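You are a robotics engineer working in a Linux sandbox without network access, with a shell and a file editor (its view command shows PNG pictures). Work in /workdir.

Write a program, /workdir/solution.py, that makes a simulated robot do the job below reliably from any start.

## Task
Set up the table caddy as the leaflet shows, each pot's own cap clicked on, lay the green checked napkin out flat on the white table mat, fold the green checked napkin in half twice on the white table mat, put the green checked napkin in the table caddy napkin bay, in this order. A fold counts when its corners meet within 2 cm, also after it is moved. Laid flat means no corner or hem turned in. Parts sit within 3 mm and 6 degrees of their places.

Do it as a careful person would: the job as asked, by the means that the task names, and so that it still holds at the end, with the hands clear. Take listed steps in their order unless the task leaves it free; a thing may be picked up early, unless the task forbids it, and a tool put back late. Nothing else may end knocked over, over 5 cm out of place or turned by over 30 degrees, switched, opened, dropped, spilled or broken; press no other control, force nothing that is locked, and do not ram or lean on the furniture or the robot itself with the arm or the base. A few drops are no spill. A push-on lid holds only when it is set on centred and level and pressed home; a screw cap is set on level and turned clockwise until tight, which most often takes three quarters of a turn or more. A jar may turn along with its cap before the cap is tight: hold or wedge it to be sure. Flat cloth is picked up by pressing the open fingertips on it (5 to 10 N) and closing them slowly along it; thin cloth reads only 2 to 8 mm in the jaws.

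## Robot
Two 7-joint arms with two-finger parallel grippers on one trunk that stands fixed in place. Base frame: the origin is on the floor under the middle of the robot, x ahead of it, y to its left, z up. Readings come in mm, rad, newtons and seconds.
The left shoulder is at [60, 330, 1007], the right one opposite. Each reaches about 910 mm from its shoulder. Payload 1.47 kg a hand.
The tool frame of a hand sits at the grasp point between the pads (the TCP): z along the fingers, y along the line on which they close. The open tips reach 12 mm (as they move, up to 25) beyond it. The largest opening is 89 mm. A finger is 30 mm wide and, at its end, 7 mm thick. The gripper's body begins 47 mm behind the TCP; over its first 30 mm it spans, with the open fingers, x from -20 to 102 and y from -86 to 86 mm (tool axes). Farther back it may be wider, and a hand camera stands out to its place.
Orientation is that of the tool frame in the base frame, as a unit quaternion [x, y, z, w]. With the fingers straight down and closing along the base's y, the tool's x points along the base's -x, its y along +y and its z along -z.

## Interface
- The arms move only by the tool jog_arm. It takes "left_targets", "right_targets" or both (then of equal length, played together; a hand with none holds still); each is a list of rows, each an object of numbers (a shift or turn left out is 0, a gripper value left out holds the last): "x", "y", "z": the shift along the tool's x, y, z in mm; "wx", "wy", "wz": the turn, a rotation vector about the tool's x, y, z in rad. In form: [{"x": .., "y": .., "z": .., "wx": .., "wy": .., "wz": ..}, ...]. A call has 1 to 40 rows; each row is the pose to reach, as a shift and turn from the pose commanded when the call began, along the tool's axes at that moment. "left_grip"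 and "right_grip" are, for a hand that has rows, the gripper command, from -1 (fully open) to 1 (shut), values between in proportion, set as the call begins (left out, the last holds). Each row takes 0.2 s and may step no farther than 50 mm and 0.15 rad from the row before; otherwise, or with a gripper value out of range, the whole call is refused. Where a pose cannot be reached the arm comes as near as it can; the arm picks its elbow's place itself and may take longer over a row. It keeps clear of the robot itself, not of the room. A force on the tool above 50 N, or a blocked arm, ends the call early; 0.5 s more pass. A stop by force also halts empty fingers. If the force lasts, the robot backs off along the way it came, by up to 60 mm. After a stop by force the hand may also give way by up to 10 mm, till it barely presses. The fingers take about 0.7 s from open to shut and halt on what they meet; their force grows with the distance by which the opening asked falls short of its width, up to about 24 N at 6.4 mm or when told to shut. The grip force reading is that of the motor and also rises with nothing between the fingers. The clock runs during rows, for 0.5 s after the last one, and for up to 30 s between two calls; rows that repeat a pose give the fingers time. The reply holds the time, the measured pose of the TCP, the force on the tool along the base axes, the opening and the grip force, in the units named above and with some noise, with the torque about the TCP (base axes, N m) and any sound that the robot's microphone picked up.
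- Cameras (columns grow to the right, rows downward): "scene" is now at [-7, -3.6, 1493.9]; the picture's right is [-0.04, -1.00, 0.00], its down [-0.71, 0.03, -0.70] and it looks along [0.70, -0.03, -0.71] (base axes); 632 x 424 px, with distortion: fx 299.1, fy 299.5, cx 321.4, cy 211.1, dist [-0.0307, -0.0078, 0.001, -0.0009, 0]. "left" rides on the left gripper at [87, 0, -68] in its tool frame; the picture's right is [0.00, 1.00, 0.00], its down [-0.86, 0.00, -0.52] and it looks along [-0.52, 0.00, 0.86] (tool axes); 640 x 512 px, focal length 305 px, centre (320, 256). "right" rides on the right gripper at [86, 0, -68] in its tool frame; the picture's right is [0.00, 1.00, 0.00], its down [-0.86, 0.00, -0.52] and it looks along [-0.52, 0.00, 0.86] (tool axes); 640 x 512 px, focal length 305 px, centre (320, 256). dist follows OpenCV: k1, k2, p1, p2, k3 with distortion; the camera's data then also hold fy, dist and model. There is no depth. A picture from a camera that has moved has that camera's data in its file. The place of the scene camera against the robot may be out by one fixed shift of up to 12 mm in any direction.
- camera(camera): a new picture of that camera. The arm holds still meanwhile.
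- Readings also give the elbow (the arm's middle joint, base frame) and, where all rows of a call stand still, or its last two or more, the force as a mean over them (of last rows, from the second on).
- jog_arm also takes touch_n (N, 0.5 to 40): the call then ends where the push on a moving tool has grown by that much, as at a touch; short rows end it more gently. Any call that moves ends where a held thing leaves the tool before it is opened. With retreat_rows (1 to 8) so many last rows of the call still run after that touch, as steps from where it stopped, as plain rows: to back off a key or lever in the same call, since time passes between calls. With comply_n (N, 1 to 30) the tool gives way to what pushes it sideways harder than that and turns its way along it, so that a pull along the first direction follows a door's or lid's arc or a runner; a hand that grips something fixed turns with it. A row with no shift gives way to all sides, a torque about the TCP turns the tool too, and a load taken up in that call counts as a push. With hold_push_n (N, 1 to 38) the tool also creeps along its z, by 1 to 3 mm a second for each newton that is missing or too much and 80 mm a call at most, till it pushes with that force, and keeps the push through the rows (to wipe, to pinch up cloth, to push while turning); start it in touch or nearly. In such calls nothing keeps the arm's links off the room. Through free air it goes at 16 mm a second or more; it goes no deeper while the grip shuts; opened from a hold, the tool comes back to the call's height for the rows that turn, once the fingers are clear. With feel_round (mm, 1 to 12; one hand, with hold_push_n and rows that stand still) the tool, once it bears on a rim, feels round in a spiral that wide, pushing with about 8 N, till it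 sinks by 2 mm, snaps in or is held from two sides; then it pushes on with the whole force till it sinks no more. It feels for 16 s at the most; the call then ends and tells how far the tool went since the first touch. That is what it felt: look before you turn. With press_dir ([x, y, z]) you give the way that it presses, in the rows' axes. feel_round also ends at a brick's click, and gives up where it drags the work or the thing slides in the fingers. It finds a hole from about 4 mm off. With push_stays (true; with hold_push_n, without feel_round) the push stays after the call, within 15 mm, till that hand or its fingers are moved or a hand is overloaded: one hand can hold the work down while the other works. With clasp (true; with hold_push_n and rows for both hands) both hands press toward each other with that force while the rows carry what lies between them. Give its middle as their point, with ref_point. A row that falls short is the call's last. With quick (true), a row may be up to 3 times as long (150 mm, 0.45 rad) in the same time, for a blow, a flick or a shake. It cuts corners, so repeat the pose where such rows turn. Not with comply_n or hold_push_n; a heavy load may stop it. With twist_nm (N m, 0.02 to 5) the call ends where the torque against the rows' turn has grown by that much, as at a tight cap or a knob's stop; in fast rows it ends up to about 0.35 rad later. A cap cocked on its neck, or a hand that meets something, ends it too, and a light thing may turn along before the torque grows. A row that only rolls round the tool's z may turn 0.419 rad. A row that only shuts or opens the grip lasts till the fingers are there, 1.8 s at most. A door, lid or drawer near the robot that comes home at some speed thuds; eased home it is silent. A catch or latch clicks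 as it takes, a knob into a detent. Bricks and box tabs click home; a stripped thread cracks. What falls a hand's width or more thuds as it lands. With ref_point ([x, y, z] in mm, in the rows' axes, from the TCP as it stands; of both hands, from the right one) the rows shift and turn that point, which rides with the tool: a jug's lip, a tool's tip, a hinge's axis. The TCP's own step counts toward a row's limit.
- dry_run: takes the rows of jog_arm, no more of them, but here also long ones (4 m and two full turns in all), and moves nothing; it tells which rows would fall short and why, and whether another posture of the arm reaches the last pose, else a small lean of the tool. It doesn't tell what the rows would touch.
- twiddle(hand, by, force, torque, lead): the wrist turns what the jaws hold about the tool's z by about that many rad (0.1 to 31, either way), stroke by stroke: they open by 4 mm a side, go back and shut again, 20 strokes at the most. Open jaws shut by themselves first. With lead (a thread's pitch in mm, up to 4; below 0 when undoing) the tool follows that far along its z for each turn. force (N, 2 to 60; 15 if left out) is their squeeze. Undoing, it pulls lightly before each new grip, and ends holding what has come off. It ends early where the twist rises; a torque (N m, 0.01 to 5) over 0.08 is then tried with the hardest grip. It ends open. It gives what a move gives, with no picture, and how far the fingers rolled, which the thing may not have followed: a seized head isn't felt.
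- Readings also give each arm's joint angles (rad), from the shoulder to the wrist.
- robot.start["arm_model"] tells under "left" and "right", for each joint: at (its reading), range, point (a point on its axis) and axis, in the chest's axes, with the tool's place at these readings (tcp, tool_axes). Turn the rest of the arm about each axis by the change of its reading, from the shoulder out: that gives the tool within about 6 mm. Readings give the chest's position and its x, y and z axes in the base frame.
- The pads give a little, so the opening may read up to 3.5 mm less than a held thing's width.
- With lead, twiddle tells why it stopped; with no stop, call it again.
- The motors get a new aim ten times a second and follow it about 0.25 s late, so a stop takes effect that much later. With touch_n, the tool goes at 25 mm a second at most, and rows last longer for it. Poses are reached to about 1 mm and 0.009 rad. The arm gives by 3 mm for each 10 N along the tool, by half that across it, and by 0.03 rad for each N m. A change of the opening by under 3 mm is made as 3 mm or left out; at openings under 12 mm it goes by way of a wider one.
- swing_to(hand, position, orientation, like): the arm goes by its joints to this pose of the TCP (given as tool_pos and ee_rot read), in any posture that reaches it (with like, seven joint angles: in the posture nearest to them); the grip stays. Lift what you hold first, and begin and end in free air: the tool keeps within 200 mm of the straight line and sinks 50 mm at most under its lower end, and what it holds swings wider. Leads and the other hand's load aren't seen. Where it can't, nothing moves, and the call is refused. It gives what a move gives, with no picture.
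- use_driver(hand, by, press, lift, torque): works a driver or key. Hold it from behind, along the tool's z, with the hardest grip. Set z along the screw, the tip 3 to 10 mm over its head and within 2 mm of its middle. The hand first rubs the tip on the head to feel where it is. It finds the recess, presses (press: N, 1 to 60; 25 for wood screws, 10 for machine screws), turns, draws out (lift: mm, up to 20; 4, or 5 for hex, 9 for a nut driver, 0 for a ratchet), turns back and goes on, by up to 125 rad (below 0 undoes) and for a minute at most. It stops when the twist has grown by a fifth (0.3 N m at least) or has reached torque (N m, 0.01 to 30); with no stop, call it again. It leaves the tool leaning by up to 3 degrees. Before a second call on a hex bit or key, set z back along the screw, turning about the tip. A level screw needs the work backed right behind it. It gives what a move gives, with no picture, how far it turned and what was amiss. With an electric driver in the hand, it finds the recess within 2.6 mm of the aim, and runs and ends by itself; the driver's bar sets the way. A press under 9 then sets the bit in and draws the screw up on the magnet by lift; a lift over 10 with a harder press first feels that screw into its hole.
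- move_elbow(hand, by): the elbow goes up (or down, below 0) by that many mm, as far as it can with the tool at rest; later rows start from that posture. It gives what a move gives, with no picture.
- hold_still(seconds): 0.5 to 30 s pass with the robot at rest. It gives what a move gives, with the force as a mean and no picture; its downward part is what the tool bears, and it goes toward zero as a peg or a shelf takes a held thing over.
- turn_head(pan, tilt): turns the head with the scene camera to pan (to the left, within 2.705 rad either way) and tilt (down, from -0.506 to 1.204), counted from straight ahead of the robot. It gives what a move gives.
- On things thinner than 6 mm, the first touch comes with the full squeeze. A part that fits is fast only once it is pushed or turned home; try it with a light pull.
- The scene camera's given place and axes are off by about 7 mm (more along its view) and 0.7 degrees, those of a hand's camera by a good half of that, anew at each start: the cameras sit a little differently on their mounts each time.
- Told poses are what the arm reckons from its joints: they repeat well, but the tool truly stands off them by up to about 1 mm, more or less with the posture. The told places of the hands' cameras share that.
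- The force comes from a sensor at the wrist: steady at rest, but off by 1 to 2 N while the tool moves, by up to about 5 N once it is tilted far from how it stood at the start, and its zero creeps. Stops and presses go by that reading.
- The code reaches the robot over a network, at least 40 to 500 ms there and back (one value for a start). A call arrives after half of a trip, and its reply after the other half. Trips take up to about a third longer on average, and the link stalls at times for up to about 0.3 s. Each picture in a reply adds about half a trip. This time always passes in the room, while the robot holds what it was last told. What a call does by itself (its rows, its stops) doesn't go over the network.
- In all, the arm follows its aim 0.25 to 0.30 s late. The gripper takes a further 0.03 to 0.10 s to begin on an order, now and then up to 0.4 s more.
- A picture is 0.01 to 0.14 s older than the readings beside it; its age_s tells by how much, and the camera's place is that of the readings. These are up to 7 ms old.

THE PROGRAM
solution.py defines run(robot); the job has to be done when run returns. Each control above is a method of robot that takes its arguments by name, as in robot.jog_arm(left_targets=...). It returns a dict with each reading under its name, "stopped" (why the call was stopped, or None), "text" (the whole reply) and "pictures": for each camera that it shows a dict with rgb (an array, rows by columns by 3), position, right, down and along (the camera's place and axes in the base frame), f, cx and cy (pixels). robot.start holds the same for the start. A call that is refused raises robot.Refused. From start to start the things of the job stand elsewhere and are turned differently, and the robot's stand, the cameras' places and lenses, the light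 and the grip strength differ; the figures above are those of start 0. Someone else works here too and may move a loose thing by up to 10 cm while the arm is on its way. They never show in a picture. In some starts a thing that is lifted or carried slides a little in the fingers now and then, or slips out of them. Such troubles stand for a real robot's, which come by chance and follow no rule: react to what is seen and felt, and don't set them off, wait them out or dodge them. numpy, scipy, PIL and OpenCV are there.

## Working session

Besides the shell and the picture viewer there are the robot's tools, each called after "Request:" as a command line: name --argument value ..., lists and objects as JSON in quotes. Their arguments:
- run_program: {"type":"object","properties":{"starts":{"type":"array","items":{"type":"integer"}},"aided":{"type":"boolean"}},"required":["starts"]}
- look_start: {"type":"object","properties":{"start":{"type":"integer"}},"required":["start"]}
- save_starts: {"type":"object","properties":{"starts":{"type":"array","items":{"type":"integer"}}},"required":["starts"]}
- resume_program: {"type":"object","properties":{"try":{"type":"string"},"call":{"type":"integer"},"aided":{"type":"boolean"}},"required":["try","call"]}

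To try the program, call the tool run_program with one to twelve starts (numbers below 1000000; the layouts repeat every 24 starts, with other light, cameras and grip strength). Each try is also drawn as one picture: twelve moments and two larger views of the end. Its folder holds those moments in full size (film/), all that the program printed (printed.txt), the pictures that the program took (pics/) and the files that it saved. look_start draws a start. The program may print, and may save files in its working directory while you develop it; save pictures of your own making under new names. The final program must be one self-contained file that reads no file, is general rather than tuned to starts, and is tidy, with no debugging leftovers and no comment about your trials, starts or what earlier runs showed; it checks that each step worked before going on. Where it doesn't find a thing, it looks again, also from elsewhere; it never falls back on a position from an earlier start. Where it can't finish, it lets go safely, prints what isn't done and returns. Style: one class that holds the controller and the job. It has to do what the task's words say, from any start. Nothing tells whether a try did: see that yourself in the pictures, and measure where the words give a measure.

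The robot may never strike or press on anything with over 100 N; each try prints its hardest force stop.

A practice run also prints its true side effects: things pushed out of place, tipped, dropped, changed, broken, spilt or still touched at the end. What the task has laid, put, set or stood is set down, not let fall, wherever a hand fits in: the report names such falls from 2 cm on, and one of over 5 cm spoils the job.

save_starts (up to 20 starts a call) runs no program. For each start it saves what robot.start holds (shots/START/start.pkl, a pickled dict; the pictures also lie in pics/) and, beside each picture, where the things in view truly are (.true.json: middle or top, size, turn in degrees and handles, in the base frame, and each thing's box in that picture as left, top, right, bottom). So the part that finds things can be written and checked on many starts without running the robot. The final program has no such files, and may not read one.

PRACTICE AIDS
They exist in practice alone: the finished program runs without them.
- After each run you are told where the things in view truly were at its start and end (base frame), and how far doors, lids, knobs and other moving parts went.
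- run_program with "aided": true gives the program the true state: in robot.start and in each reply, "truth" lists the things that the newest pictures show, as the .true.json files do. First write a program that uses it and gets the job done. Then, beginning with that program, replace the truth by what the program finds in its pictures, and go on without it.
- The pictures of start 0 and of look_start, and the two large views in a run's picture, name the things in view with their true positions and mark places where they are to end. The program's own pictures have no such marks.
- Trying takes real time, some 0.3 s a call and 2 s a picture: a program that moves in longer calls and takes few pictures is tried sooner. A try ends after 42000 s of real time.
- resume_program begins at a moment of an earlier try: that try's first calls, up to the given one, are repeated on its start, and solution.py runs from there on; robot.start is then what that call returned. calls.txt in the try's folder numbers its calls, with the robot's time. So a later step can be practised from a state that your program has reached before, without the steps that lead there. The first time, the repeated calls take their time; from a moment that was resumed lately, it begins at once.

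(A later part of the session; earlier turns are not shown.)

```bash
cd /workdir && cat src/a_head.py src/b_arms.py
```

```text
"""Set up the table caddy, then spread the napkin, fold it twice and lay it in the caddy's bay.

Lengths are in mm and angles in degrees, in the robot's base frame. A hand's pose is
[x, y, z, yaw, lean x, lean y]: the place of its closed fingertips, the heading of its camera
side, and the way and angle that the fingers point off straight down.
"""
from contextlib import suppress

import cv2
import numpy as np
from scipy.ndimage import gaussian_filter1d, median_filter
from scipy.optimize import least_squares
from scipy.spatial.transform import Rotation

STEPS = ('set up the caddy', 'lay the napkin flat', 'fold it twice', 'put it in its bay')

LEFT, RIGHT = 'left', 'right'
HANDS = (LEFT, RIGHT)
SIDE = {LEFT: 1, RIGHT: -1}
SHOULDER = {LEFT: np.array([60., 330., 1007.]), RIGHT: np.array([60., -330., 1007.])}
UPPER_ARM, FOREARM, WRIST_OFFSET, WRIST_TO_TIP = 297.7, 351.2, 76., 271.
TIP = 24.                        # from the TCP to the closed fingertips
CAMERA = np.array([86., 0., -68. - TIP])
WIDE = 89.
PARK = {LEFT: (680, 390, 900), RIGHT: (600, -330, 960)}
UP = np.array([0., 0., 1.])

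# Heights of the table, the parts board, the caddy's floor, its wells' rim and a fitted cap's foot.
TABLE, BOARD, FLOOR, RIM, CAP_SEAT = 740., 748., 746., 762., 797.
WELL_PITCH, WELLS_TO_BAY, BAY = 66., 134., 200.
MAT, NAPKIN, STRIPE = 380., 333., 9.         # the mat's and the napkin's side, a pale stripe's width
HALF = NAPKIN / 2
COLOURS = ('white', 'red', 'green')          # salt, pepper, picks: the leaflet's order, left to right
CAP_HOLES = {'white': (8, 7.3), 'red': (8, 7.3), 'green': (1, 9.)}   # count, distance from the middle

# Taking cloth by its faces: how far it hangs over the table's edge, and how the hands come at it.
HEM_OVERHANG, CREASE_OVERHANG, SCOOP_TILT, SCOOP_OPENING = 27., 23., 50, 52
SPLAY = {LEFT: 0, RIGHT: 16}
SCOOP_POSTURE = {LEFT: [1.1, 0.6, -0.7, 2.6, 0.1, -0.7], RIGHT: [1.2, 0.6, -0.55, 2.5, 0., -0.7]}
LOWER_TIP = [(-35, 30), (-35, -32), (-15, -28), (-5, -16), (-4, 4)]   # its way, from the table's edge
FETCH_OPENING = 38
TAB_FALL = 29.5                  # how far beyond the fingertips such a hem comes to lie

# Round things as convex pieces, each a list of rings (radius, height).
NECK = [[(15, 49.8), (15, 58.4), (13.6, 60)], [(11.9, 60)]]
SHAPES = {
    'pot': [[(17.4, 0), (17.9, 1), (17.9, 49.8)]] + NECK,
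    'sunk pot': [[(17.9, RIM - FLOOR), (17.9, 49.8)]] + NECK,
    'cap': [[(18, 0), (17.6, 12.1), (16.1, 14)], [(16.1, 14)]],
    'well': [[(18.6, 0)]],
}
WAIST = {'pot': 30., 'cap': 7.}  # from a part's foot to its middle
HOLD = {'pot': 27., 'cap': 2.}   # and to the fingertips that hold it
YAWS = (-70, 150)                # the hand's headings at the wells
CIRCLE = np.array([[np.cos(a), np.sin(a), 0] for a in np.linspace(0, 2 * np.pi, 48, endpoint=False)])

# The table as a grid of places to search.
CELL = 2.
GRID = np.stack(np.meshgrid(np.arange(440, 1020, CELL), np.arange(-680, 560, CELL), indexing='ij'), -1)


def unit(v):
    return np.asarray(v, float) / max(np.linalg.norm(v), 1e-9)


def gap(a, b):
    """Distance between two places, seen from above."""
    return float(np.hypot(a[0] - b[0], a[1] - b[1]))


def heading(v):
    return float(np.degrees(np.arctan2(v[1], v[0])))


def toward(angle):
    return np.array([np.cos(np.radians(angle)), np.sin(np.radians(angle))])


def wrap(angle, period=360):
    return (angle + period / 2) % period - period / 2


def tipped(axis):
    """The shortest turn from straight up to an axis."""
    return Rotation.from_rotvec(np.arccos(np.clip(axis[2], -1, 1)) * np.r_[toward(heading(axis) + 90), 0])


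def pose(xy, z, yaw, lean=(0, 0)):
    return np.array([xy[0], xy[1], z, yaw, lean[0], lean[1]], float)


def moved(q, shift):
    return q + np.r_[shift, np.zeros(len(q) - len(shift))]


def raised(q, dz):
    return moved(q, dz * UP)


def attitude(q):
    """The tool frame's orientation at a pose."""
    return (Rotation.from_rotvec([q[5], -q[4], 0], degrees=True)
            * Rotation.from_euler('xz', [180, q[3]], degrees=True))


class CaddyJob:
    """Drives both arms through the job. A step that goes wrong raises RuntimeError and is tried again."""

    def __init__(self, robot):
        self.robot = robot
        self.state = dict(robot.start)
        self.done = 0                    # how many of the job's steps are done
        self.heard_snap = False
        self.mount = np.zeros(6)         # how the right camera sits off its told place
        self.caddy = None                # (middle well, heading from the wells into the bay)
        self.slots = ['well'] * 3        # what tops each well: 'well', 'sunk pot' or 'cap'
        self.parts = {}                  # (kind, colour): foot of a part that is still loose
        self.board_yaw = 0.
        self.carried = None              # (foot in the tool frame, where it was taken from)
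        self.mat = self.edge = None      # the mat's middle, the x of the table's front edge
        self.napkin = None               # its corners as last seen: near and far, each left and right
        self.loose_end = None            # where a corner of it was last left lying
        self.relays = 0                  # how often in a row it was laid again from its near corners

    # ------------------------------------------------------------------ arms

    def call(self, name, **args):
        try:
            reply = getattr(self.robot, name)(**args)
        except self.robot.Refused as refusal:
            raise RuntimeError(f'{name} was refused: {refusal}') from refusal
        self.state.update(reply)
        self.heard_snap |= any('heard' in line and ('snap' in line or 'click' in line)
                               for line in reply['text'].splitlines())
        return reply

    def frame(self, hand):
        return np.array(self.state[hand + '_tool_pos'], float), Rotation.from_quat(self.state[hand + '_ee_rot'])

    def width(self, hand):
        return self.state[hand + '_grip_width']

    def at(self, hand):
        """The hand's measured pose."""
        tcp, turn = self.frame(hand)
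        return self.pose_of(hand, tcp + TIP * turn.apply(UP), turn)

    @staticmethod
    def pose_of(hand, tip, turn):
        """The pose with the fingertips at a place and the tool frame turned so."""
        fingers = turn.apply(UP)
        lean = unit(fingers[:2]) * np.degrees(np.arccos(np.clip(-fingers[2], -1, 1)))
        upright = Rotation.from_rotvec([lean[1], -lean[0], 0], degrees=True).inv() * turn
        outward = heading(tip - SHOULDER[hand])
        return pose(tip, tip[2], outward + wrap(heading(upright.apply([1, 0, 0])) - outward), lean)

    @staticmethod
    def posture(hand, q):
        """How far the wrist is from the shoulder at a pose, and how far the upper arm tips forward."""
        fingers = attitude(q).apply(UP)
        wrist = q[:3] - WRIST_TO_TIP * fingers - SHOULDER[hand]
        wrist -= WRIST_OFFSET * unit(wrist - fingers * (wrist @ fingers))
        span = np.linalg.norm(wrist)
        bend = (UPPER_ARM ** 2 + span ** 2 - FOREARM ** 2) / (2 * UPPER_ARM * span)
        return span, np.degrees(np.arccos(wrist[2] / span) - np.arccos(np.clip(bend, -1, 1)))

    def within_reach(self, hand, q, span):
        """The pose, leant outward till the arm reaches it or inward till the elbow stays in front."""
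        if span is None:
            return q
        q = q.copy()
        offset = q[:3] - SHOULDER[hand]
        outward = unit(offset[:2])
        most = 74 + heading([np.linalg.norm(offset[:2]), offset[2]])
        while self.posture(hand, q)[0] > span and q[4:] @ outward < most:
            q[4:] += 0.5 * outward
        while self.posture(hand, q)[1] < 26.2 and self.posture(hand, q)[0] < span - 3 and q[4:] @ outward > -40:
            q[4:] -= 0.5 * outward
        return q

    def rows_along(self, paths, step, span):
        """Tool frames, a row apart, along each hand's list of poses; span None keeps their leans."""
        def frames(poses):
            return {h: (q[:3] - TIP * attitude(q).apply(UP), attitude(q)) for h, q in poses.items()}

        def pieces(a, b, length, angle):
            return int(np.ceil(max(max(np.linalg.norm(b[h][0] - a[h][0]) / length,
                                       (a[h][1].inv() * b[h][1]).magnitude() / angle, 1e-6) for h in a)))

        here = {h: self.at(h) for h in paths}
        knots = [{h: self.frame(h) for h in paths}]
        for leg in zip(*paths.values()):
            there = {h: self.within_reach(h, q, span) for h, q in zip(paths, leg)}
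            count = max(pieces(frames(here), frames(there), step, 0.14),
                        *(int(abs(there[h][3] - here[h][3]) / 8) + 1 for h in paths))
            knots += [frames({h: self.within_reach(h, here[h] + (there[h] - here[h]) * i / count, span and span + 15)
                              for h in paths}) for i in range(1, count)] + [frames(there)]
            here = there
        rows = []
        for a, b in zip(knots, knots[1:]):
            count = pieces(a, b, min(49, 1.3 * step), 0.147)
            rows += [{h: (a[h][0] + (b[h][0] - a[h][0]) * i / count,
                          a[h][1] * Rotation.from_rotvec((a[h][1].inv() * b[h][1]).as_rotvec() * i / count))
                      for h in paths} for i in range(1, count + 1)]
        return rows

    def jog(self, rows, grip, **options):
        """Play rows of tool frames in one call; grip is the opening that all its hands take."""
        for hand in rows[0]:
            tcp, turn = self.frame(hand)
            steps = [np.r_[turn.inv().apply(row[hand][0] - tcp), (turn.inv() * row[hand][1]).as_rotvec()] for row in rows]
            options[hand + '_targets'] = [dict(zip(('x', 'y', 'z', 'wx', 'wy', 'wz'), s.tolist())) for s in steps]
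            if grip is not None:
                options[hand + '_grip'] = 1 - 2 * grip / WIDE
        return self.call('jog_arm', **options)['stopped']

    def move(self, paths, grip=None, step=48, span=605, wait=0, **options):
        """Take the hands through their poses in free air, after so many rows of waiting for the grip."""
        rows = [{h: self.frame(h) for h in paths}] * wait + self.rows_along(paths, step, span)
        for first in range(0, max(len(rows) - 1, 1), 39):
            stopped = self.jog(rows[first:first + 40], grip, **options)
            if stopped:
                raise RuntimeError(f'a move was stopped: {stopped}')
        if any(np.linalg.norm(self.frame(h)[0] - rows[-1][h][0]) > 30 for h in paths):
            raise RuntimeError('a move fell short')

    def shift(self, shifts, rows=1, grip=None, **options):
        """Shift the hands in straight lines; returns why the call ended early, if it did."""
        start = {h: self.frame(h) for h in shifts}
        return self.jog([{h: (start[h][0] + np.asarray(shifts[h], float) * i / rows, start[h][1]) for h in shifts}
                         for i in range(1, rows + 1)], grip, **options)

    def grip(self, hand, opening):
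        self.shift({hand: 0 * UP}, grip=opening)

    def rise(self, hands, z, grip=None):
        """Take the hands straight up to at least this height."""
        for _ in range(3):
            lacking = {h: max(z - self.at(h)[2], 0) * UP for h in hands}
            most = max(shift[2] for shift in lacking.values())
            if most < 5 or not self.shift(lacking, int(most / 40) + 1, grip):
                return

    def press_down(self, hand):
        """Straight down, in the hand's tool axes."""
        return self.frame(hand)[1].inv().apply(-UP).tolist()

    def swing(self, hand, q, like=None):
        """Go to a pose by the joints, ending near the given joint angles, else with the elbow up and in front."""
        if like is None:
            q = self.within_reach(hand, q, 605)
            outward = heading(q[:3] - SHOULDER[hand])
            like = [-SIDE[hand] * np.radians(outward), 0.4, 0, 1.4, 0, 1.0, SIDE[hand] * np.radians(wrap(q[3] - outward))]
        try:
            self.call('swing_to', hand=hand, position=(q[:3] - TIP * attitude(q).apply(UP)).tolist(),
                      orientation=attitude(q).as_quat().tolist(), like=like)
        except RuntimeError:
            self.move({hand: [q]}, span=None)

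    def park(self, hand):
        self.swing(hand, pose(PARK[hand], PARK[hand][2], 0))

    def withdraw(self, hand):
        """Open the hand and take it out of the way."""
        self.grip(hand, 58)
        self.rise([hand], 880)
        self.park(hand)
```

```bash
cd /workdir && cat src/c_sight.py
```

```text
    # ------------------------------------------------------------------ sight

    def look(self):
        """A picture from the right hand's camera, with the log of its colours and the hand's state."""
        told = self.call('camera', camera=RIGHT)['pictures'][RIGHT]
        return self.remounted({
            'told': np.array([told[k] for k in ('position', 'right', 'down', 'along')], float),
            'lens': np.array([[told['f'], 0, told['cx']], [0, told.get('fy', told['f']), told['cy']], [0, 0, 1]]),
            'dist': np.array(told.get('dist', np.zeros(5)), float),
            'log': np.log(cv2.GaussianBlur(told['rgb'].astype(np.float32), (0, 0), 0.7) + 12),
            'hand': self.frame(RIGHT), 'opening': self.width(RIGHT)}, self.mount)

    @staticmethod
    def remounted(pic, mount):
        """The picture with its camera's place corrected by a shift and a turn (as a shift at 300 mm)."""
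        axes = pic['told'][1:]
        return {**pic, 'eye': pic['told'][0] + mount[:3] @ axes,
                'axes': Rotation.from_rotvec(mount[3:] / 300).as_matrix() @ axes}

    @staticmethod
    def view_from(eye, yaw, lean=31):
        """The pose that puts the camera at a place; with the full lean it looks straight down."""
        q = pose(eye, eye[2], yaw, lean * toward(yaw))
        return moved(q, -attitude(q).apply(CAMERA))

    @staticmethod
    def project(pic, points):
        seen = (points - pic['eye']) @ pic['axes'].T
        x, y = (np.clip(seen[..., i] / np.maximum(seen[..., 2], 1), -2, 2) for i in (0, 1))
        k1, k2, p1, p2, k3 = pic['dist']
        r = x * x + y * y
        bent = np.stack([x * k + 2 * p1 * x * y + p2 * (r + 2 * x * x), y * k + p1 * (r + 2 * y * y) + 2 * p2 * x * y], -1)
        return bent * pic['lens'].diagonal()[:2] + pic['lens'][:2, 2]

    @staticmethod
    def rays(pic, pixels):
        flat = cv2.undistortPoints(np.asarray(pixels, float)[:, None], pic['lens'], pic['dist'])[:, 0]
        return flat @ pic['axes'][:2] + pic['axes'][2]

    @staticmethod
    def sample(image, pixels):
        pixels = np.asarray(pixels, np.float32)
        values = cv2.remap(image, pixels.reshape(-1, pixels.shape[-2], 2), None, cv2.INTER_LINEAR,
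                           borderMode=cv2.BORDER_REPLICATE)
        return values.reshape(pixels.shape[:-1] + image.shape[2:])

    def in_view(self, pic, points):
        """Which points lie in the picture and are not behind the hand's own fingers."""
        pixels = self.project(pic, points)
        rows, columns = pic['log'].shape[:2]
        clear = (pixels > 2).all(-1) & (pixels < [columns - 3, 0.91 * rows]).all(-1)
        tcp, turn = pic['hand']
        eye, way = (pic['eye'] - tcp) @ turn.as_matrix(), (points - pic['eye']) @ turn.as_matrix()
        for face in (17, 6, -6, -17):
            _, across, along = np.moveaxis(eye + way * (face - eye[0]) / np.minimum(way[..., :1], -1e-3), -1, 0)
            beside = np.abs(across) - pic['opening'] / 2
            clear &= ~((along < TIP) & (beside > -1.5) & (beside < 12 + 0.8 * (TIP - along)))
        return clear

    def plan_view(self, pic, image, z):
        """The image laid on the table grid at a height, and which of the grid the picture shows."""
        points = np.dstack([GRID, np.full(GRID.shape[:2], z)])
        return self.sample(image, self.project(pic, points)), self.in_view(pic, points)

    @staticmethod
    def tint(pic, colour, bright=0.05):
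        """How much each pixel has a part's colour, from 0 to 1; white is brighter than the picture by so much."""
        red, green, blue = np.moveaxis(pic['log'], 2, 0)
        if colour == 'white':
            share = np.minimum((blue - np.median(blue) - bright) / 0.2, (blue - red + 0.5) / 0.15)
        else:
            share = (red - green - 0.45) / 0.15 if colour == 'red' else (green - red - 0.02) / 0.12
        return np.clip(share, 0, 1).astype(np.float32)

    @staticmethod
    def ring_mean(plan, inner, outer):
        size = int(outer / CELL) + 1
        radius = np.hypot(*np.mgrid[-size:size + 1, -size:size + 1]) * CELL
        kernel = ((radius >= inner) & (radius <= outer)).astype(np.float32)
        return cv2.filter2D(plan.astype(np.float32), -1, kernel / kernel.sum())

    def top_map(self, pics, kind, colour, foot):
        """For each place, how well such a thing's top fits there in all pictures that show the place."""
        z, maps = foot + SHAPES[kind][-1][0][1], []
        for pic in pics:
            if kind == 'well':
                plan, shown = self.plan_view(pic, pic['log'][..., 1], z)
                fits = np.minimum(2 * (self.ring_mean(plan, 20, 25) - self.ring_mean(plan, 10, 17)), 1)
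            else:
                plan, shown = self.plan_view(pic, self.tint(pic, colour, 0.35), z)
                filled = cv2.morphologyEx(plan, cv2.MORPH_CLOSE, np.ones((13, 13)))
                fits = self.ring_mean(filled, 0, 14) - 0.7 * self.ring_mean(plan, 19, 24)
            maps.append(np.where(self.ring_mean(shown, 0, 18) > 0.8, fits, 9))
        views = np.sum(np.array(maps) < 9, axis=0)
        weight = np.select([views == 0, views < min(2, len(pics))], [0, 0.3 if kind == 'pot' else 0.8], 1)
        return (np.maximum(np.min(maps, axis=0), 0) * weight).astype(np.float32)

    def outline(self, pic, kind, foot, axis):
        """Pixels along a round thing's edges (of a tipped pot, its silhouette), and their outward normals."""
        shapes, pieces, silhouette = SHAPES[kind], [], kind == 'pot' and axis is not UP
        for piece in shapes[:-1] + ([] if silhouette else [shapes[-1] if axis @ (pic['eye'] - foot) > 0 else shapes[0][:1]]):
            rings = np.vstack([radius * CIRCLE + z * UP for radius, z in piece])
            hull = cv2.convexHull(self.project(pic, foot + tipped(axis).apply(rings)).astype(np.float32))[:, 0]
            sides = np.roll(hull, -1, axis=0) - hull
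            ends = np.r_[0, np.cumsum(np.linalg.norm(sides, axis=1))]
            walked = np.arange(0, ends[-1], 2.5)
            side = np.searchsorted(ends, walked, 'right') - 1
            along = sides[side] / np.diff(ends)[side, None]
            pieces.append(np.stack([hull[side] + along * (walked - ends[side])[:, None], along[:, ::-1] * [1, -1]], 1))
        seen = []
        for i, piece in enumerate(pieces):
            for edge, outward in (p.transpose(1, 0, 2) for p in pieces[i + 1:] + pieces[:i * silhouette]):
                piece = piece[(piece[:, 0] @ outward.T - (edge * outward).sum(1) > -1).any(1)]
            seen.append(piece)
        return np.vstack(seen).transpose(1, 0, 2)

    def fit(self, pic, kind, foot, reach, rise=0., axis=UP):
        """Move a thing's outline onto the picture's edges. Returns its foot and the edges' support."""
        guess = foot = np.array(foot, float)
        for scale in (1, 0.4, 0.12):
            if not self.in_view(pic, foot + axis * SHAPES[kind][-1][0][1] + 12 * CIRCLE).any():
                return foot, 0.
            pixels, normals = self.outline(pic, kind, foot, axis)
            sight = foot + 0.7 * SHAPES[kind][0][-1][1] * axis - pic['eye']
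            depth = sight @ pic['axes'][2]
            points = pic['eye'] + self.rays(pic, pixels) * depth
            shown = self.in_view(pic, points)
            if shown.mean() < 0.5:
                return foot, 0.
            pixels, normals, points = pixels[shown], normals[shown], points[shown]
            slopes = np.array([((self.project(pic, points + way) - pixels) * normals).sum(1) for way in np.eye(3)])
            steps = np.linspace(-scale, scale, 15)
            shifts = np.stack(np.meshgrid(steps * reach, steps * reach, steps * rise if rise else 0), -1).reshape(-1, 3)
            shifts[:, :2] += shifts[:, 2:] * sight[:2] / sight[2]
            offsets = shifts @ slopes
            line = np.arange(offsets.min() - 1, offsets.max() + 1, 0.25)
            half = max(0.7, reach * scale * pic['lens'][0, 0] / depth / 7)
            outer, inner = (self.sample(pic['log'], pixels[:, None] + (line + d)[:, None] * normals[:, None])
                            for d in (half, -half))
            contrast = np.linalg.norm(outer - inner, axis=2)
            edges = contrast / (contrast + 0.3)
            support = edges[np.arange(len(pixels)), np.rint((offsets - line[0]) * 4).astype(int)].mean(1)
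            best = np.argmax(support - 0.005 * np.linalg.norm(foot + shifts - guess, axis=1))
            foot = foot + shifts[best]
        return foot, support[best]

    def match(self, pic, kind, colour, foot, reach, rise=0.):
        """The foot of such a thing near a place, and by how much the picture bears it out."""
        foot, support = self.fit(pic, kind, foot, reach, rise)
        top = foot + SHAPES[kind][-1][0][1] * UP

        def ring(image, radius):
            return self.sample(image, self.project(pic, top + radius * CIRCLE)).mean()

        if kind == 'well':
            likely = ring(pic['log'][..., 1], 22) - ring(pic['log'][..., 1], 15) > 0.2
        else:
            likely = ring(self.tint(pic, colour), 13.3) > 0.3
        return foot, max(support - 0.27, 0) if likely else 0

    def confirm(self, pic, kind, colour, foot, reach=7., rise=0.):
        """The thing's exact foot if the picture shows it near there, else None."""
        foot, merit = self.match(pic, kind, colour, foot, reach, rise)
        return foot if merit else None

    def shows_hollow(self, pics, middle, axis):
        """Whether a cap that lies so has the bright rim round its hollow at its foot."""
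        votes = 0
        for pic in pics:
            facing = axis @ unit(middle - pic['eye'])
            rings = np.array([middle + tipped(axis).apply(r * CIRCLE - 7 * np.sign(facing) * UP) for r in range(10, 18)])
            shade = self.sample(pic['log'], self.project(pic, rings)).mean((1, 2))
            votes += facing * (np.max(shade - np.minimum.accumulate(shade)) - 0.05)
        return votes > 0

    def lie(self, pics, kind, colour, place):
        """How a part near a place lies: its middle and its axis from foot to top. None if it is not there."""
        def tried(middle, axis, reach):
            half = WAIST[kind] * axis
            feet, supports = zip(*(self.fit(pic, kind, middle - half, reach, axis=axis) for pic in pics))
            across = [np.eye(3) - np.outer(*[unit(foot + half - pic['eye'])] * 2) for pic, foot in zip(pics, feet)]
            met = np.linalg.solve(sum(across), sum(a @ (foot + half) for a, foot in zip(across, feet)))
            miss = np.mean([np.linalg.norm(a @ (foot + half - met)) for a, foot in zip(across, feet)])
            return np.mean(supports) - 0.01 * miss - (kind == 'pot' and axis[2] < -0.5), met, axis

        def best(fits, count):
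            return sorted(fits, key=lambda fit: -fit[0])[:count]

        fits = best([tried(place, np.r_[np.sqrt(1 - z * z) * toward(137.5 * i), z], 14)
                     for i, z in enumerate(np.linspace(1, -1, 100))], 5)
        fits = [tried(middle, sign * axis, 6) for _, middle, axis in fits for sign in (1, -1)]
        for step, count in ((0.22, 10), (0.14, 6), (0.08, 4), (0.04, 2)):
            fits = [best([tried(middle, unit(tipped(axis).apply(UP + step * way)), 4) for way in [0, *CIRCLE[::8]]], 1)[0]
                    for _, middle, axis in best(fits, count)]
        support, middle, axis = best(fits, 1)[0]
        if kind == 'cap' and not self.shows_hollow(pics, middle, axis):
            axis = -axis
        ring = middle + tipped(axis).apply(13 * CIRCLE)
        tinted = np.mean([self.sample(self.tint(pic, colour, -0.5), self.project(pic, ring)) for pic in pics])
        return (middle, axis) if support > 0.3 and tinted > 0.5 and middle[2] > TABLE else None

    def hole_heading(self, pic, colour, foot):
        """The direction from a cap's middle to its hole, or to one of its ring of holes."""
        count, distance = CAP_HOLES[colour]
        ring = np.c_[toward(np.arange(360.)).T, np.zeros(360)]
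        points = foot + 14 * UP + (distance + np.linspace(-1, 1, 5))[:, None, None] * ring
        shade = self.sample(pic['log'].mean(2), self.project(pic, points)).mean(0).reshape(count, -1).mean(0)
        return float(np.argmin(gaussian_filter1d(shade, 6, mode='wrap') - gaussian_filter1d(shade, 25, mode='wrap')))
```

```bash
cd /workdir && cat src/d_caddy.py
```

```text
    # ------------------------------------------------------------------ finding the caddy and its parts

    def slot(self, index, kind=None):
        """The foot of what tops a well, or of such a thing once it is there."""
        middle, inward = self.caddy
        z = {'well': RIM, 'sunk pot': FLOOR, 'cap': CAP_SEAT}[kind or self.slots[index]]
        return np.r_[middle + (1 - index) * WELL_PITCH * toward(inward + 90), z]

    def bay(self):
        """The middle of the napkin bay."""
        return self.caddy[0] + WELLS_TO_BAY * toward(self.caddy[1])

    def find_caddy(self, pics, least=2):
        """Search for the row of wells, with what stands in them. Returns whether so many tops were found."""
        feet = {'well': RIM, 'sunk pot': FLOOR, 'cap': CAP_SEAT}
        maps = [self.top_map(pics, kind, colour, feet[kind]) for kind, colour in zip(self.slots, COLOURS)]
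        best = (0.3, None)
        for inward in range(-60, 61, 2):
            dx, dy = toward(inward + 90) * WELL_PITCH / CELL
            row = np.prod([cv2.warpAffine(m, np.array([[1, 0, k * dy], [0, 1, k * dx]]), m.shape[::-1])
                           for m, k in zip(maps, (-1, 0, 1))], axis=0) ** (1 / 3)
            if row.max() > best[0]:
                best = (row.max(), (GRID.reshape(-1, 2)[row.argmax()], inward))
        if best[1] is None:
            return False
        before, self.caddy = self.caddy, best[1]
        if any(self.track_caddy(pic, least) for pic in pics):
            return True
        self.caddy = before
        return False

    def track_caddy(self, pic, least):
        """Correct the caddy's place if the picture shows at least so many wells' tops near it."""
        found = {i: self.confirm(pic, self.slots[i], COLOURS[i], self.slot(i)) for i in range(3)}
        found = {i: foot[:2] for i, foot in found.items() if foot is not None}
        if len(found) < least:
            return False
        inward = heading(found[min(found)] - found[max(found)]) - 90 if len(found) > 1 else self.caddy[1]
        self.caddy = (np.mean([xy - (1 - i) * WELL_PITCH * toward(inward + 90) for i, xy in found.items()], axis=0), inward)
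        return True

    def find_parts(self, pics):
        """Search for the pots and caps that are still loose."""
        self.parts = {}
        for index, colour in enumerate(COLOURS):
            pot = self.slot(index)
            for kind in {'well': ('pot', 'cap'), 'sunk pot': ('cap',), 'cap': ()}[self.slots[index]]:
                tops = self.top_map(pics, kind, colour, BOARD)
                tops[np.linalg.norm(GRID - pot[:2], axis=2) < 35] = 0
                best = 0
                for _ in range(5):
                    likeness, foot = tops.max(), np.r_[GRID.reshape(-1, 2)[tops.argmax()], BOARD]
                    tops[np.linalg.norm(GRID - foot[:2], axis=2) < 25] = 0
                    found = [self.match(pic, kind, colour, foot, 10) for pic in pics if likeness > 0.25]
                    merit = likeness * sum(merit for _, merit in found)
                    if merit > best:
                        best, self.parts[kind, colour] = merit, np.median([f for f, m in found if m], axis=0)
                pot = self.parts.get((kind, colour), pot)

    def patches(self, pics, kind, colour, twin):
        """Places, away from its twin of the same colour, where the pictures agree on a patch of a part's colour."""
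        heights, solid = np.arange(TABLE + 8, RIM + 30, 8), []
        for z in heights:
            maps = []
            for pic in pics:
                plan, shown = self.plan_view(pic, self.tint(pic, colour, 0.35), z)
                if colour == 'white':           # on the mat it shows only by its shading
                    pale, shade = (self.plan_view(pic, image, z)[0] for image in (self.tint(pic, colour, -0.3), pic['log'][..., 1]))
                    shading = cv2.morphologyEx(shade, cv2.MORPH_GRADIENT, np.ones((3, 3)))
                    on_mat = (self.ring_mean(pale, 32, 40) > 0.6) & (GRID[..., 1] > self.slot(0)[1])
                    plan = np.where(on_mat, np.clip(shading / 0.06 - 0.7, 0, 1) * pale, plan)
                filled = cv2.morphologyEx(plan, cv2.MORPH_CLOSE, np.ones((13, 13)))
                fits = self.ring_mean(filled, 0, 16 + WAIST[kind] / 3.5) - self.ring_mean(plan, 42, 46)
                maps.append(np.where(self.ring_mean(shown, 0, 20) > 0.9, fits, 9))
            worst, next_worst = np.sort(maps, axis=0)[:2]
            solid.append(worst * (next_worst < 9) * (np.linalg.norm(GRID - twin[:2], axis=2) > 33)
                         * (np.linalg.norm(GRID - SHOULDER[RIGHT][:2], axis=2) < 830))
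        solid, places = np.array(solid), []
        while solid.max() > 0.25 and len(places) < 2:
            level, row, column = np.unravel_index(solid.argmax(), solid.shape)
            places.append(np.r_[GRID[row, column], heights[level]])
            solid[:, np.linalg.norm(GRID - places[-1][:2], axis=2) < 45] = 0
        return places

    def examine(self, kind, colour, place, twin):
        """Look at a place closely from three sides. Returns the middle and the axis of the part there, or None."""
        pics = []
        for side in (110, 0, -110):
            self.move({RIGHT: [pose(place, 860, heading(place - SHOULDER[RIGHT]) + side)]}, WIDE)
            pics.append(self.look())
        return self.lie(pics, kind, colour, next((p for p in self.patches(pics, kind, colour, twin) if gap(p, place) < 40), place))

    def calibrate(self, pics):
        """Work out how the camera sits on the hand from how the wells and parts agree between pictures."""
        things = [('well', None, self.slot(i)) for i in range(3)] + [(*key, foot) for key, foot in self.parts.items()]
        feet = np.array([foot for _, _, foot in things])
        tops = np.array([SHAPES[kind][0][-1][1] * UP for kind, _, _ in things])
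        for reach in (10, 4):
            sightings = []
            for pic in (self.remounted(p, self.mount) for p in pics):
                found = {i: self.confirm(pic, kind, colour, feet[i], reach) for i, (kind, colour, _) in enumerate(things)
                         if self.in_view(pic, feet[i] + tops[i] + 20 * CIRCLE).all()}
                sightings += [(pic, i, self.project(pic, foot + tops[i])) for i, foot in found.items() if foot is not None]

            def misfit(v):
                points = np.c_[v[6:].reshape(-1, 2), feet[:, 2]] + tops
                return np.concatenate([v[:6] / 15] + [self.project(self.remounted(pic, v[:6]), points[i]) - pixel
                                                      for pic, i, pixel in sightings])

            solution = least_squares(misfit, np.r_[self.mount, feet[:, :2].ravel()], loss='soft_l1', f_scale=0.5).x
            self.mount, feet[:, :2] = solution[:6], solution[6:].reshape(-1, 2)

    def survey(self, need=None):
        """Look at the caddy and the loose parts, also from elsewhere. Returns the middle and axis of a needed part."""
        twin = need and self.parts.get(('cap', need[1]), self.slot(COLOURS.index(need[1])))
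        self.rise([RIGHT], 880)
        for aside in ((0, 0), (0, -90), (10, 130), (-50, 290)):
            pics = []
            for eye, yaw, lean in (((660, -340, 1060), -70, 31), ((720, -460, 1040), 0, 22), ((690, -270, 1060), 90, 22)):
                self.move({RIGHT: [self.view_from(moved(np.array(eye, float), aside), yaw, lean)]},
                          None if self.carried else WIDE, span=None)
                pics.append(self.look())
            if not self.find_caddy(pics) and (need is None or self.caddy is None):
                continue
            self.find_parts(pics)
            if not self.mount.any():
                self.calibrate(pics)
                pics = [self.remounted(pic, self.mount) for pic in pics]
                self.find_caddy(pics)
                self.find_parts(pics)
            if need is None:
                return None
            places = [self.parts.pop(need) + WAIST[need[0]] * UP] if need in self.parts else []
            for place in places + self.patches(pics, *need, twin):
                found = gap(place, twin) > 33 and self.examine(*need, place, twin)
                if found:
                    return found
        raise RuntimeError('the %s was not found' % (' '.join(need[::-1]) if need else 'caddy'))

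    # ------------------------------------------------------------------ pots and caps

    def grip_pose(self, point, goal, turn):
        """The least tilted pose that grips a round part at a point and, turned, also reaches its goal."""
        for tilt in range(0, 36, 2):
            for swerve in (0, -15, 15, -30, -45, -60):
                yaw = self.board_yaw + swerve
                ends = [pose(p, p[2], a, tilt * toward(a)) for p, a in ((point, yaw), (goal, yaw + turn))]
                if all(self.posture(RIGHT, raised(q, dz))[0] < 618 for q in ends for dz in (0, 90)):
                    return ends[0]
        raise RuntimeError('a part is out of reach')

    def wanted_turn(self, pic=None, colour=None, foot=None, usual=None):
        """How far a part is to be turned: from the board's way to the caddy's, a cap with its holes in line."""
        usual = self.caddy[1] + 90 - self.board_yaw if usual is None else usual
        if pic is None:
            return usual
        holes = self.caddy[1] - 90 - self.hole_heading(pic, colour, foot)
        return usual + wrap(holes - usual, 360 / CAP_HOLES[colour][0])

    def held_foot(self):
        tcp, turn = self.frame(RIGHT)
        return tcp + turn.apply(self.carried[0])

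    def carrying_pose(self, foot, turn=0.):
        """The pose that brings the held part's foot to a place, turned about the vertical."""
        q = self.at(RIGHT)
        q = pose(foot, foot[2], q[3] + turn, np.linalg.norm(q[4:]) * toward(heading(q[4:]) + turn))
        return moved(q, attitude(q).apply(TIP * UP - self.carried[0]))

    def check_held(self):
        if self.width(RIGHT) < 10:
            raise RuntimeError('the part is not in the fingers')

    def close_on(self, point):
        """Grip the part between the fingers and note where a point of it is in the hand."""
        q = self.at(RIGHT)
        self.grip(RIGHT, 0)
        self.check_held()
        tcp, tool = self.frame(RIGHT)
        self.carried = (tool.inv().apply(point - tcp) * [1, 0, 1], q)

    def come_down_on(self, middle, yaw, opening):
        """Lower the open fingers round a part. Returns whether they got past its middle."""
        outward = heading(middle - SHOULDER[RIGHT])
        q = self.within_reach(RIGHT, pose(middle, middle[2] - 5, outward + np.clip(wrap(yaw - outward), -160, 160)), 612)
        self.rise([RIGHT], 850)
        self.move({RIGHT: [pose(q, z, q[3], q[4:]) for z in (850, 828)]}, opening, span=None)
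        self.shift({RIGHT: q[:3] - self.at(RIGHT)[:3]}, 18, touch_n=3)
        return self.at(RIGHT)[2] < middle[2] + 2

    def set_down(self, place, yaw, lean, opening):
        """Take the held part's middle over a place with the fingers leaning so, set it down and ease the grip."""
        q = self.at(RIGHT)
        self.move({RIGHT: [raised(q, 25), pose(q, q[2] + 40, q[3])]}, step=30, span=615)
        self.carry(place, yaw, 75, RIM + 52)
        q = pose(place, place[2], yaw, lean * toward(yaw))
        q = moved(q, attitude(q).apply(TIP * UP - self.carried[0]))
        self.move({RIGHT: [raised(q, 40), raised(q, 18)]}, step=25, span=None)
        self.shift({RIGHT: -33 * UP}, 11, touch_n=3)
        self.check_held()
        self.grip(RIGHT, opening)

    def take_stray(self, kind, middle, axis):
        """Grip a part that has strayed from its place; one that has fallen over is turned upright."""
        standing = abs(axis[2]) > 0.97
        if not any(self.come_down_on(middle, yaw, 52) for yaw in ((0, 90, 45, -45) if standing else [heading(axis)])):
            if self.come_down_on(middle, heading(axis) + 90, 80):
                self.close_on(middle)
                self.set_down(np.r_[self.bay() - (30, 0), FLOOR + 18], 0, 0, 80)
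                self.carried = None
            raise RuntimeError(f'the fallen {kind} left no room for the fingers')
        if standing and axis[2] > 0:
            return self.close_on(middle - WAIST[kind] * UP)
        self.close_on(middle)
        x, _, z = self.frame(RIGHT)[1].inv().apply(-UP if standing else axis)
        self.stand_up(kind, 90 + heading((x, z)))

    def stand_up(self, kind, angle):
        """Turn the held part, whose top is so far off the wrist's way, upright; the grip shifts while it rests on the mat."""
        place = np.array([630, self.slot(0)[1] + 170])
        while angle:
            tilt = 0 if angle < (70 if kind == 'pot' else 100) else 90 if angle < 156 else 180
            yaw, lean = (0, 0) if angle - tilt > 8 or not tilt else (150, -26)
            middle = np.r_[place, TABLE + (18 if tilt == 90 else WAIST[kind])]
            self.set_down(middle, yaw, min(angle - tilt - 5 * (tilt == 90), 70), 46)
            middle[:2], angle = self.held_foot()[:2], tilt + lean
            depth = 5 if angle else WAIST[kind] - HOLD[kind]
            q = pose(middle, middle[2], yaw, lean * toward(yaw))
            q = moved(q, depth * attitude(q).apply(UP))
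            q[2] = max(q[2], self.standing(q, yaw, q[4:])[2] + 1)
            self.move({RIGHT: [raised(self.at(RIGHT), 1.5), q]}, step=20, span=None)
            self.close_on(middle if angle else middle - WAIST[kind] * UP)

    def pick_part(self, kind, colour):
        """Grip a loose pot or cap. Returns how far it is to be turned."""
        foot = self.parts.pop((kind, colour), None)
        if foot is None:
            self.take_stray(kind, *self.survey((kind, colour)))
            return self.caddy[1] + 90 - self.at(RIGHT)[3]
        hold = HOLD[kind] * UP
        goal = self.slot(COLOURS.index(colour), 'sunk pot' if kind == 'pot' else 'cap') + hold
        turn = self.wanted_turn()
        q = self.grip_pose(foot + hold, goal, turn)
        hover = pose(q, foot[2] + (100 if kind == 'pot' else 75), q[3], q[4:])
        self.rise([RIGHT], 850)
        self.move({RIGHT: [pose(q, max(hover[2], 850), q[3], q[4:]), hover]}, 58, span=None)
        pic = self.look()
        foot = self.confirm(pic, kind, colour, foot, 8, 12)
        if foot is None:
            raise RuntimeError(f'the {colour} {kind} is not where it was seen')
        level = min((TABLE, BOARD, RIM), key=lambda z: abs(z - foot[2]))
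        if abs(level - foot[2]) < 5:
            foot = pic['eye'] + (foot - pic['eye']) * (level - pic['eye'][2]) / (foot[2] - pic['eye'][2])
            foot = self.fit(pic, kind, foot, 3)[0]
        if kind == 'cap':
            turn = self.wanted_turn(pic, colour, foot)
        q = self.grip_pose(foot + hold, goal, turn)
        q = raised(q, 0 if kind == 'pot' else 13 * np.sin(np.radians(np.linalg.norm(q[4:]))))
        self.move({RIGHT: [raised(q, 45 if kind == 'pot' else 24)]}, step=30, span=None)
        if kind == 'pot':
            blocked = self.shift({RIGHT: q[:3] - self.at(RIGHT)[:3]}, 8, touch_n=5)
        else:
            self.shift({RIGHT: q[:3] - self.at(RIGHT)[:3] - (8 if foot[2] < RIM + 5 else 0) * UP}, 12, touch_n=3)
            blocked = self.at(RIGHT)[2] > q[2] + 5
            if foot[2] < RIM + 5:
                self.shift({RIGHT: 3.5 * UP})
        if blocked:
            raise RuntimeError(f'the fingers met something above the {colour} {kind}')
        self.close_on(foot)
        return turn

    def carry(self, place, yaw, room, low=RIM + 20):
        """Take the held part to a place and a heading, keeping low wherever the pots leave so much room."""
        start, turn = self.held_foot(), yaw - self.at(RIGHT)[3]
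        pots = [xy for (kind, _), xy in self.parts.items() if kind == 'pot']
        pots += [self.slot(i) for i in range(3) if self.slots[i] != 'well']
        path = []
        for share in np.linspace(0, 1, int(gap(start, place) / 20) + 2):
            xy = start[:2] + (place[:2] - start[:2]) * share
            path.append(self.carrying_pose(np.r_[xy, low + 44 * any(gap(xy, pot) < room for pot in pots)], turn * share))
        self.move({RIGHT: path}, step=35, span=None)
        self.check_held()

    def seat_part(self, kind, colour, turn):
        """Put the held pot in its well, or the held cap on its pot, and let go."""
        index = COLOURS.index(colour)
        rim, seat, push = (RIM, FLOOR, 6) if kind == 'pot' else (FLOOR + 60, CAP_SEAT + 1, 13)
        yaw = np.clip(self.at(RIGHT)[3] + turn, *YAWS) - self.caddy[1]
        for _ in range(4):
            aim = yaw + self.caddy[1]
            self.carry(self.slot(index)[:2] - 34 * toward(aim), aim, 56 if kind == 'pot' else 74)
            pic = self.look()
            target = self.confirm(pic, self.slots[index], colour, self.slot(index), 9)
            if target is None:
                self.survey()
                self.move({RIGHT: [pose(self.slot(index), 900, aim, np.linalg.norm(self.carried[1][4:]) * toward(aim))]}, span=None)
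                continue
            self.track_caddy(pic, 1)
            fits = {slid: self.fit(pic, kind, self.held_foot() - slid * UP, 7, 5) for slid in np.arange(0, HOLD[kind] + 6, 7)}
            foot, support = fits[max(fits, key=lambda slid: fits[slid][1] - 0.02 * (slid > 0))]
            if support > 0.25:
                tcp, tool = self.frame(RIGHT)
                self.carried = (tool.inv().apply(foot - tcp), self.carried[1])
            turn = np.clip(aim + self.wanted_turn(pic, colour, foot, 0.), *YAWS) - aim if kind == 'cap' else 0.
            self.move({RIGHT: [self.carrying_pose(np.r_[target[:2], z], turn) for z in (foot[2], rim + 4)]}, step=25, span=None)
            self.shift({RIGHT: np.r_[target[:2], seat - 4] - self.held_foot()}, 9, touch_n=push)
            if self.held_foot()[2] > seat + 4:
                self.shift({RIGHT: 0 * UP}, 2, hold_push_n=max(push, 10), press_dir=self.press_down(RIGHT), feel_round=4)
            self.check_held()
            if self.held_foot()[2] < seat + 4:
                self.grip(RIGHT, 52)
                self.carried = None
                return
        raise RuntimeError(f'the {colour} {kind} did not go into its place')

    def put_pot(self, colour):
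        index = COLOURS.index(colour)
        self.seat_part('pot', colour, self.pick_part('pot', colour))
        self.rise([RIGHT], 850)
        if self.confirm(self.look(), 'sunk pot', colour, self.slot(index, 'sunk pot'), 6) is None:
            raise RuntimeError(f'the {colour} pot is not standing in its well')
        self.slots[index] = 'sunk pot'

    def put_cap(self, colour):
        """Set a cap on its pot, turn its holes in line and press it till it clicks."""
        index = COLOURS.index(colour)
        turn = self.pick_part('cap', colour)
        self.heard_snap = False
        self.seat_part('cap', colour, turn)
        q = self.at(RIGHT)
        for tries_left in (2, 1, 0):
            self.rise([RIGHT], 860)
            pic = self.look()
            foot = self.confirm(pic, 'cap', colour, self.slot(index, 'cap') + UP, 6)
            if foot is None:
                raise RuntimeError(f'the {colour} cap is not sitting on its pot')
            turn = self.wanted_turn(pic, colour, foot, 0.)
            if abs(turn) < 3.5 or not tries_left:
                break
            q = self.within_reach(RIGHT, pose(foot, q[2], np.clip(q[3] + turn, *YAWS) - turn), 618)
            self.move({RIGHT: [raised(q, 30), q]}, step=25, span=None)
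            self.grip(RIGHT, 0)
            q = pose(foot, q[2], q[3] + turn, np.linalg.norm(q[4:]) * toward(heading(q[4:]) + turn))
            self.move({RIGHT: [q]}, span=None)
            self.grip(RIGHT, 52)
        self.move({RIGHT: [pose(foot, foot[2] + dz, q[3]) for dz in (45, 19)]}, 0, step=25, span=625, wait=2)
        for force in (30, 40, 40):
            self.shift({RIGHT: -24 * UP}, 14, touch_n=force)
            pressed = self.at(RIGHT)[2] < CAP_SEAT + 18
            if self.heard_snap:
                break
        self.rise([RIGHT], 860)
        if not (self.heard_snap and pressed):
            self.parts['cap', colour] = foot
            raise RuntimeError(f'the {colour} cap did not click on')
        self.slots[index] = 'cap'
```

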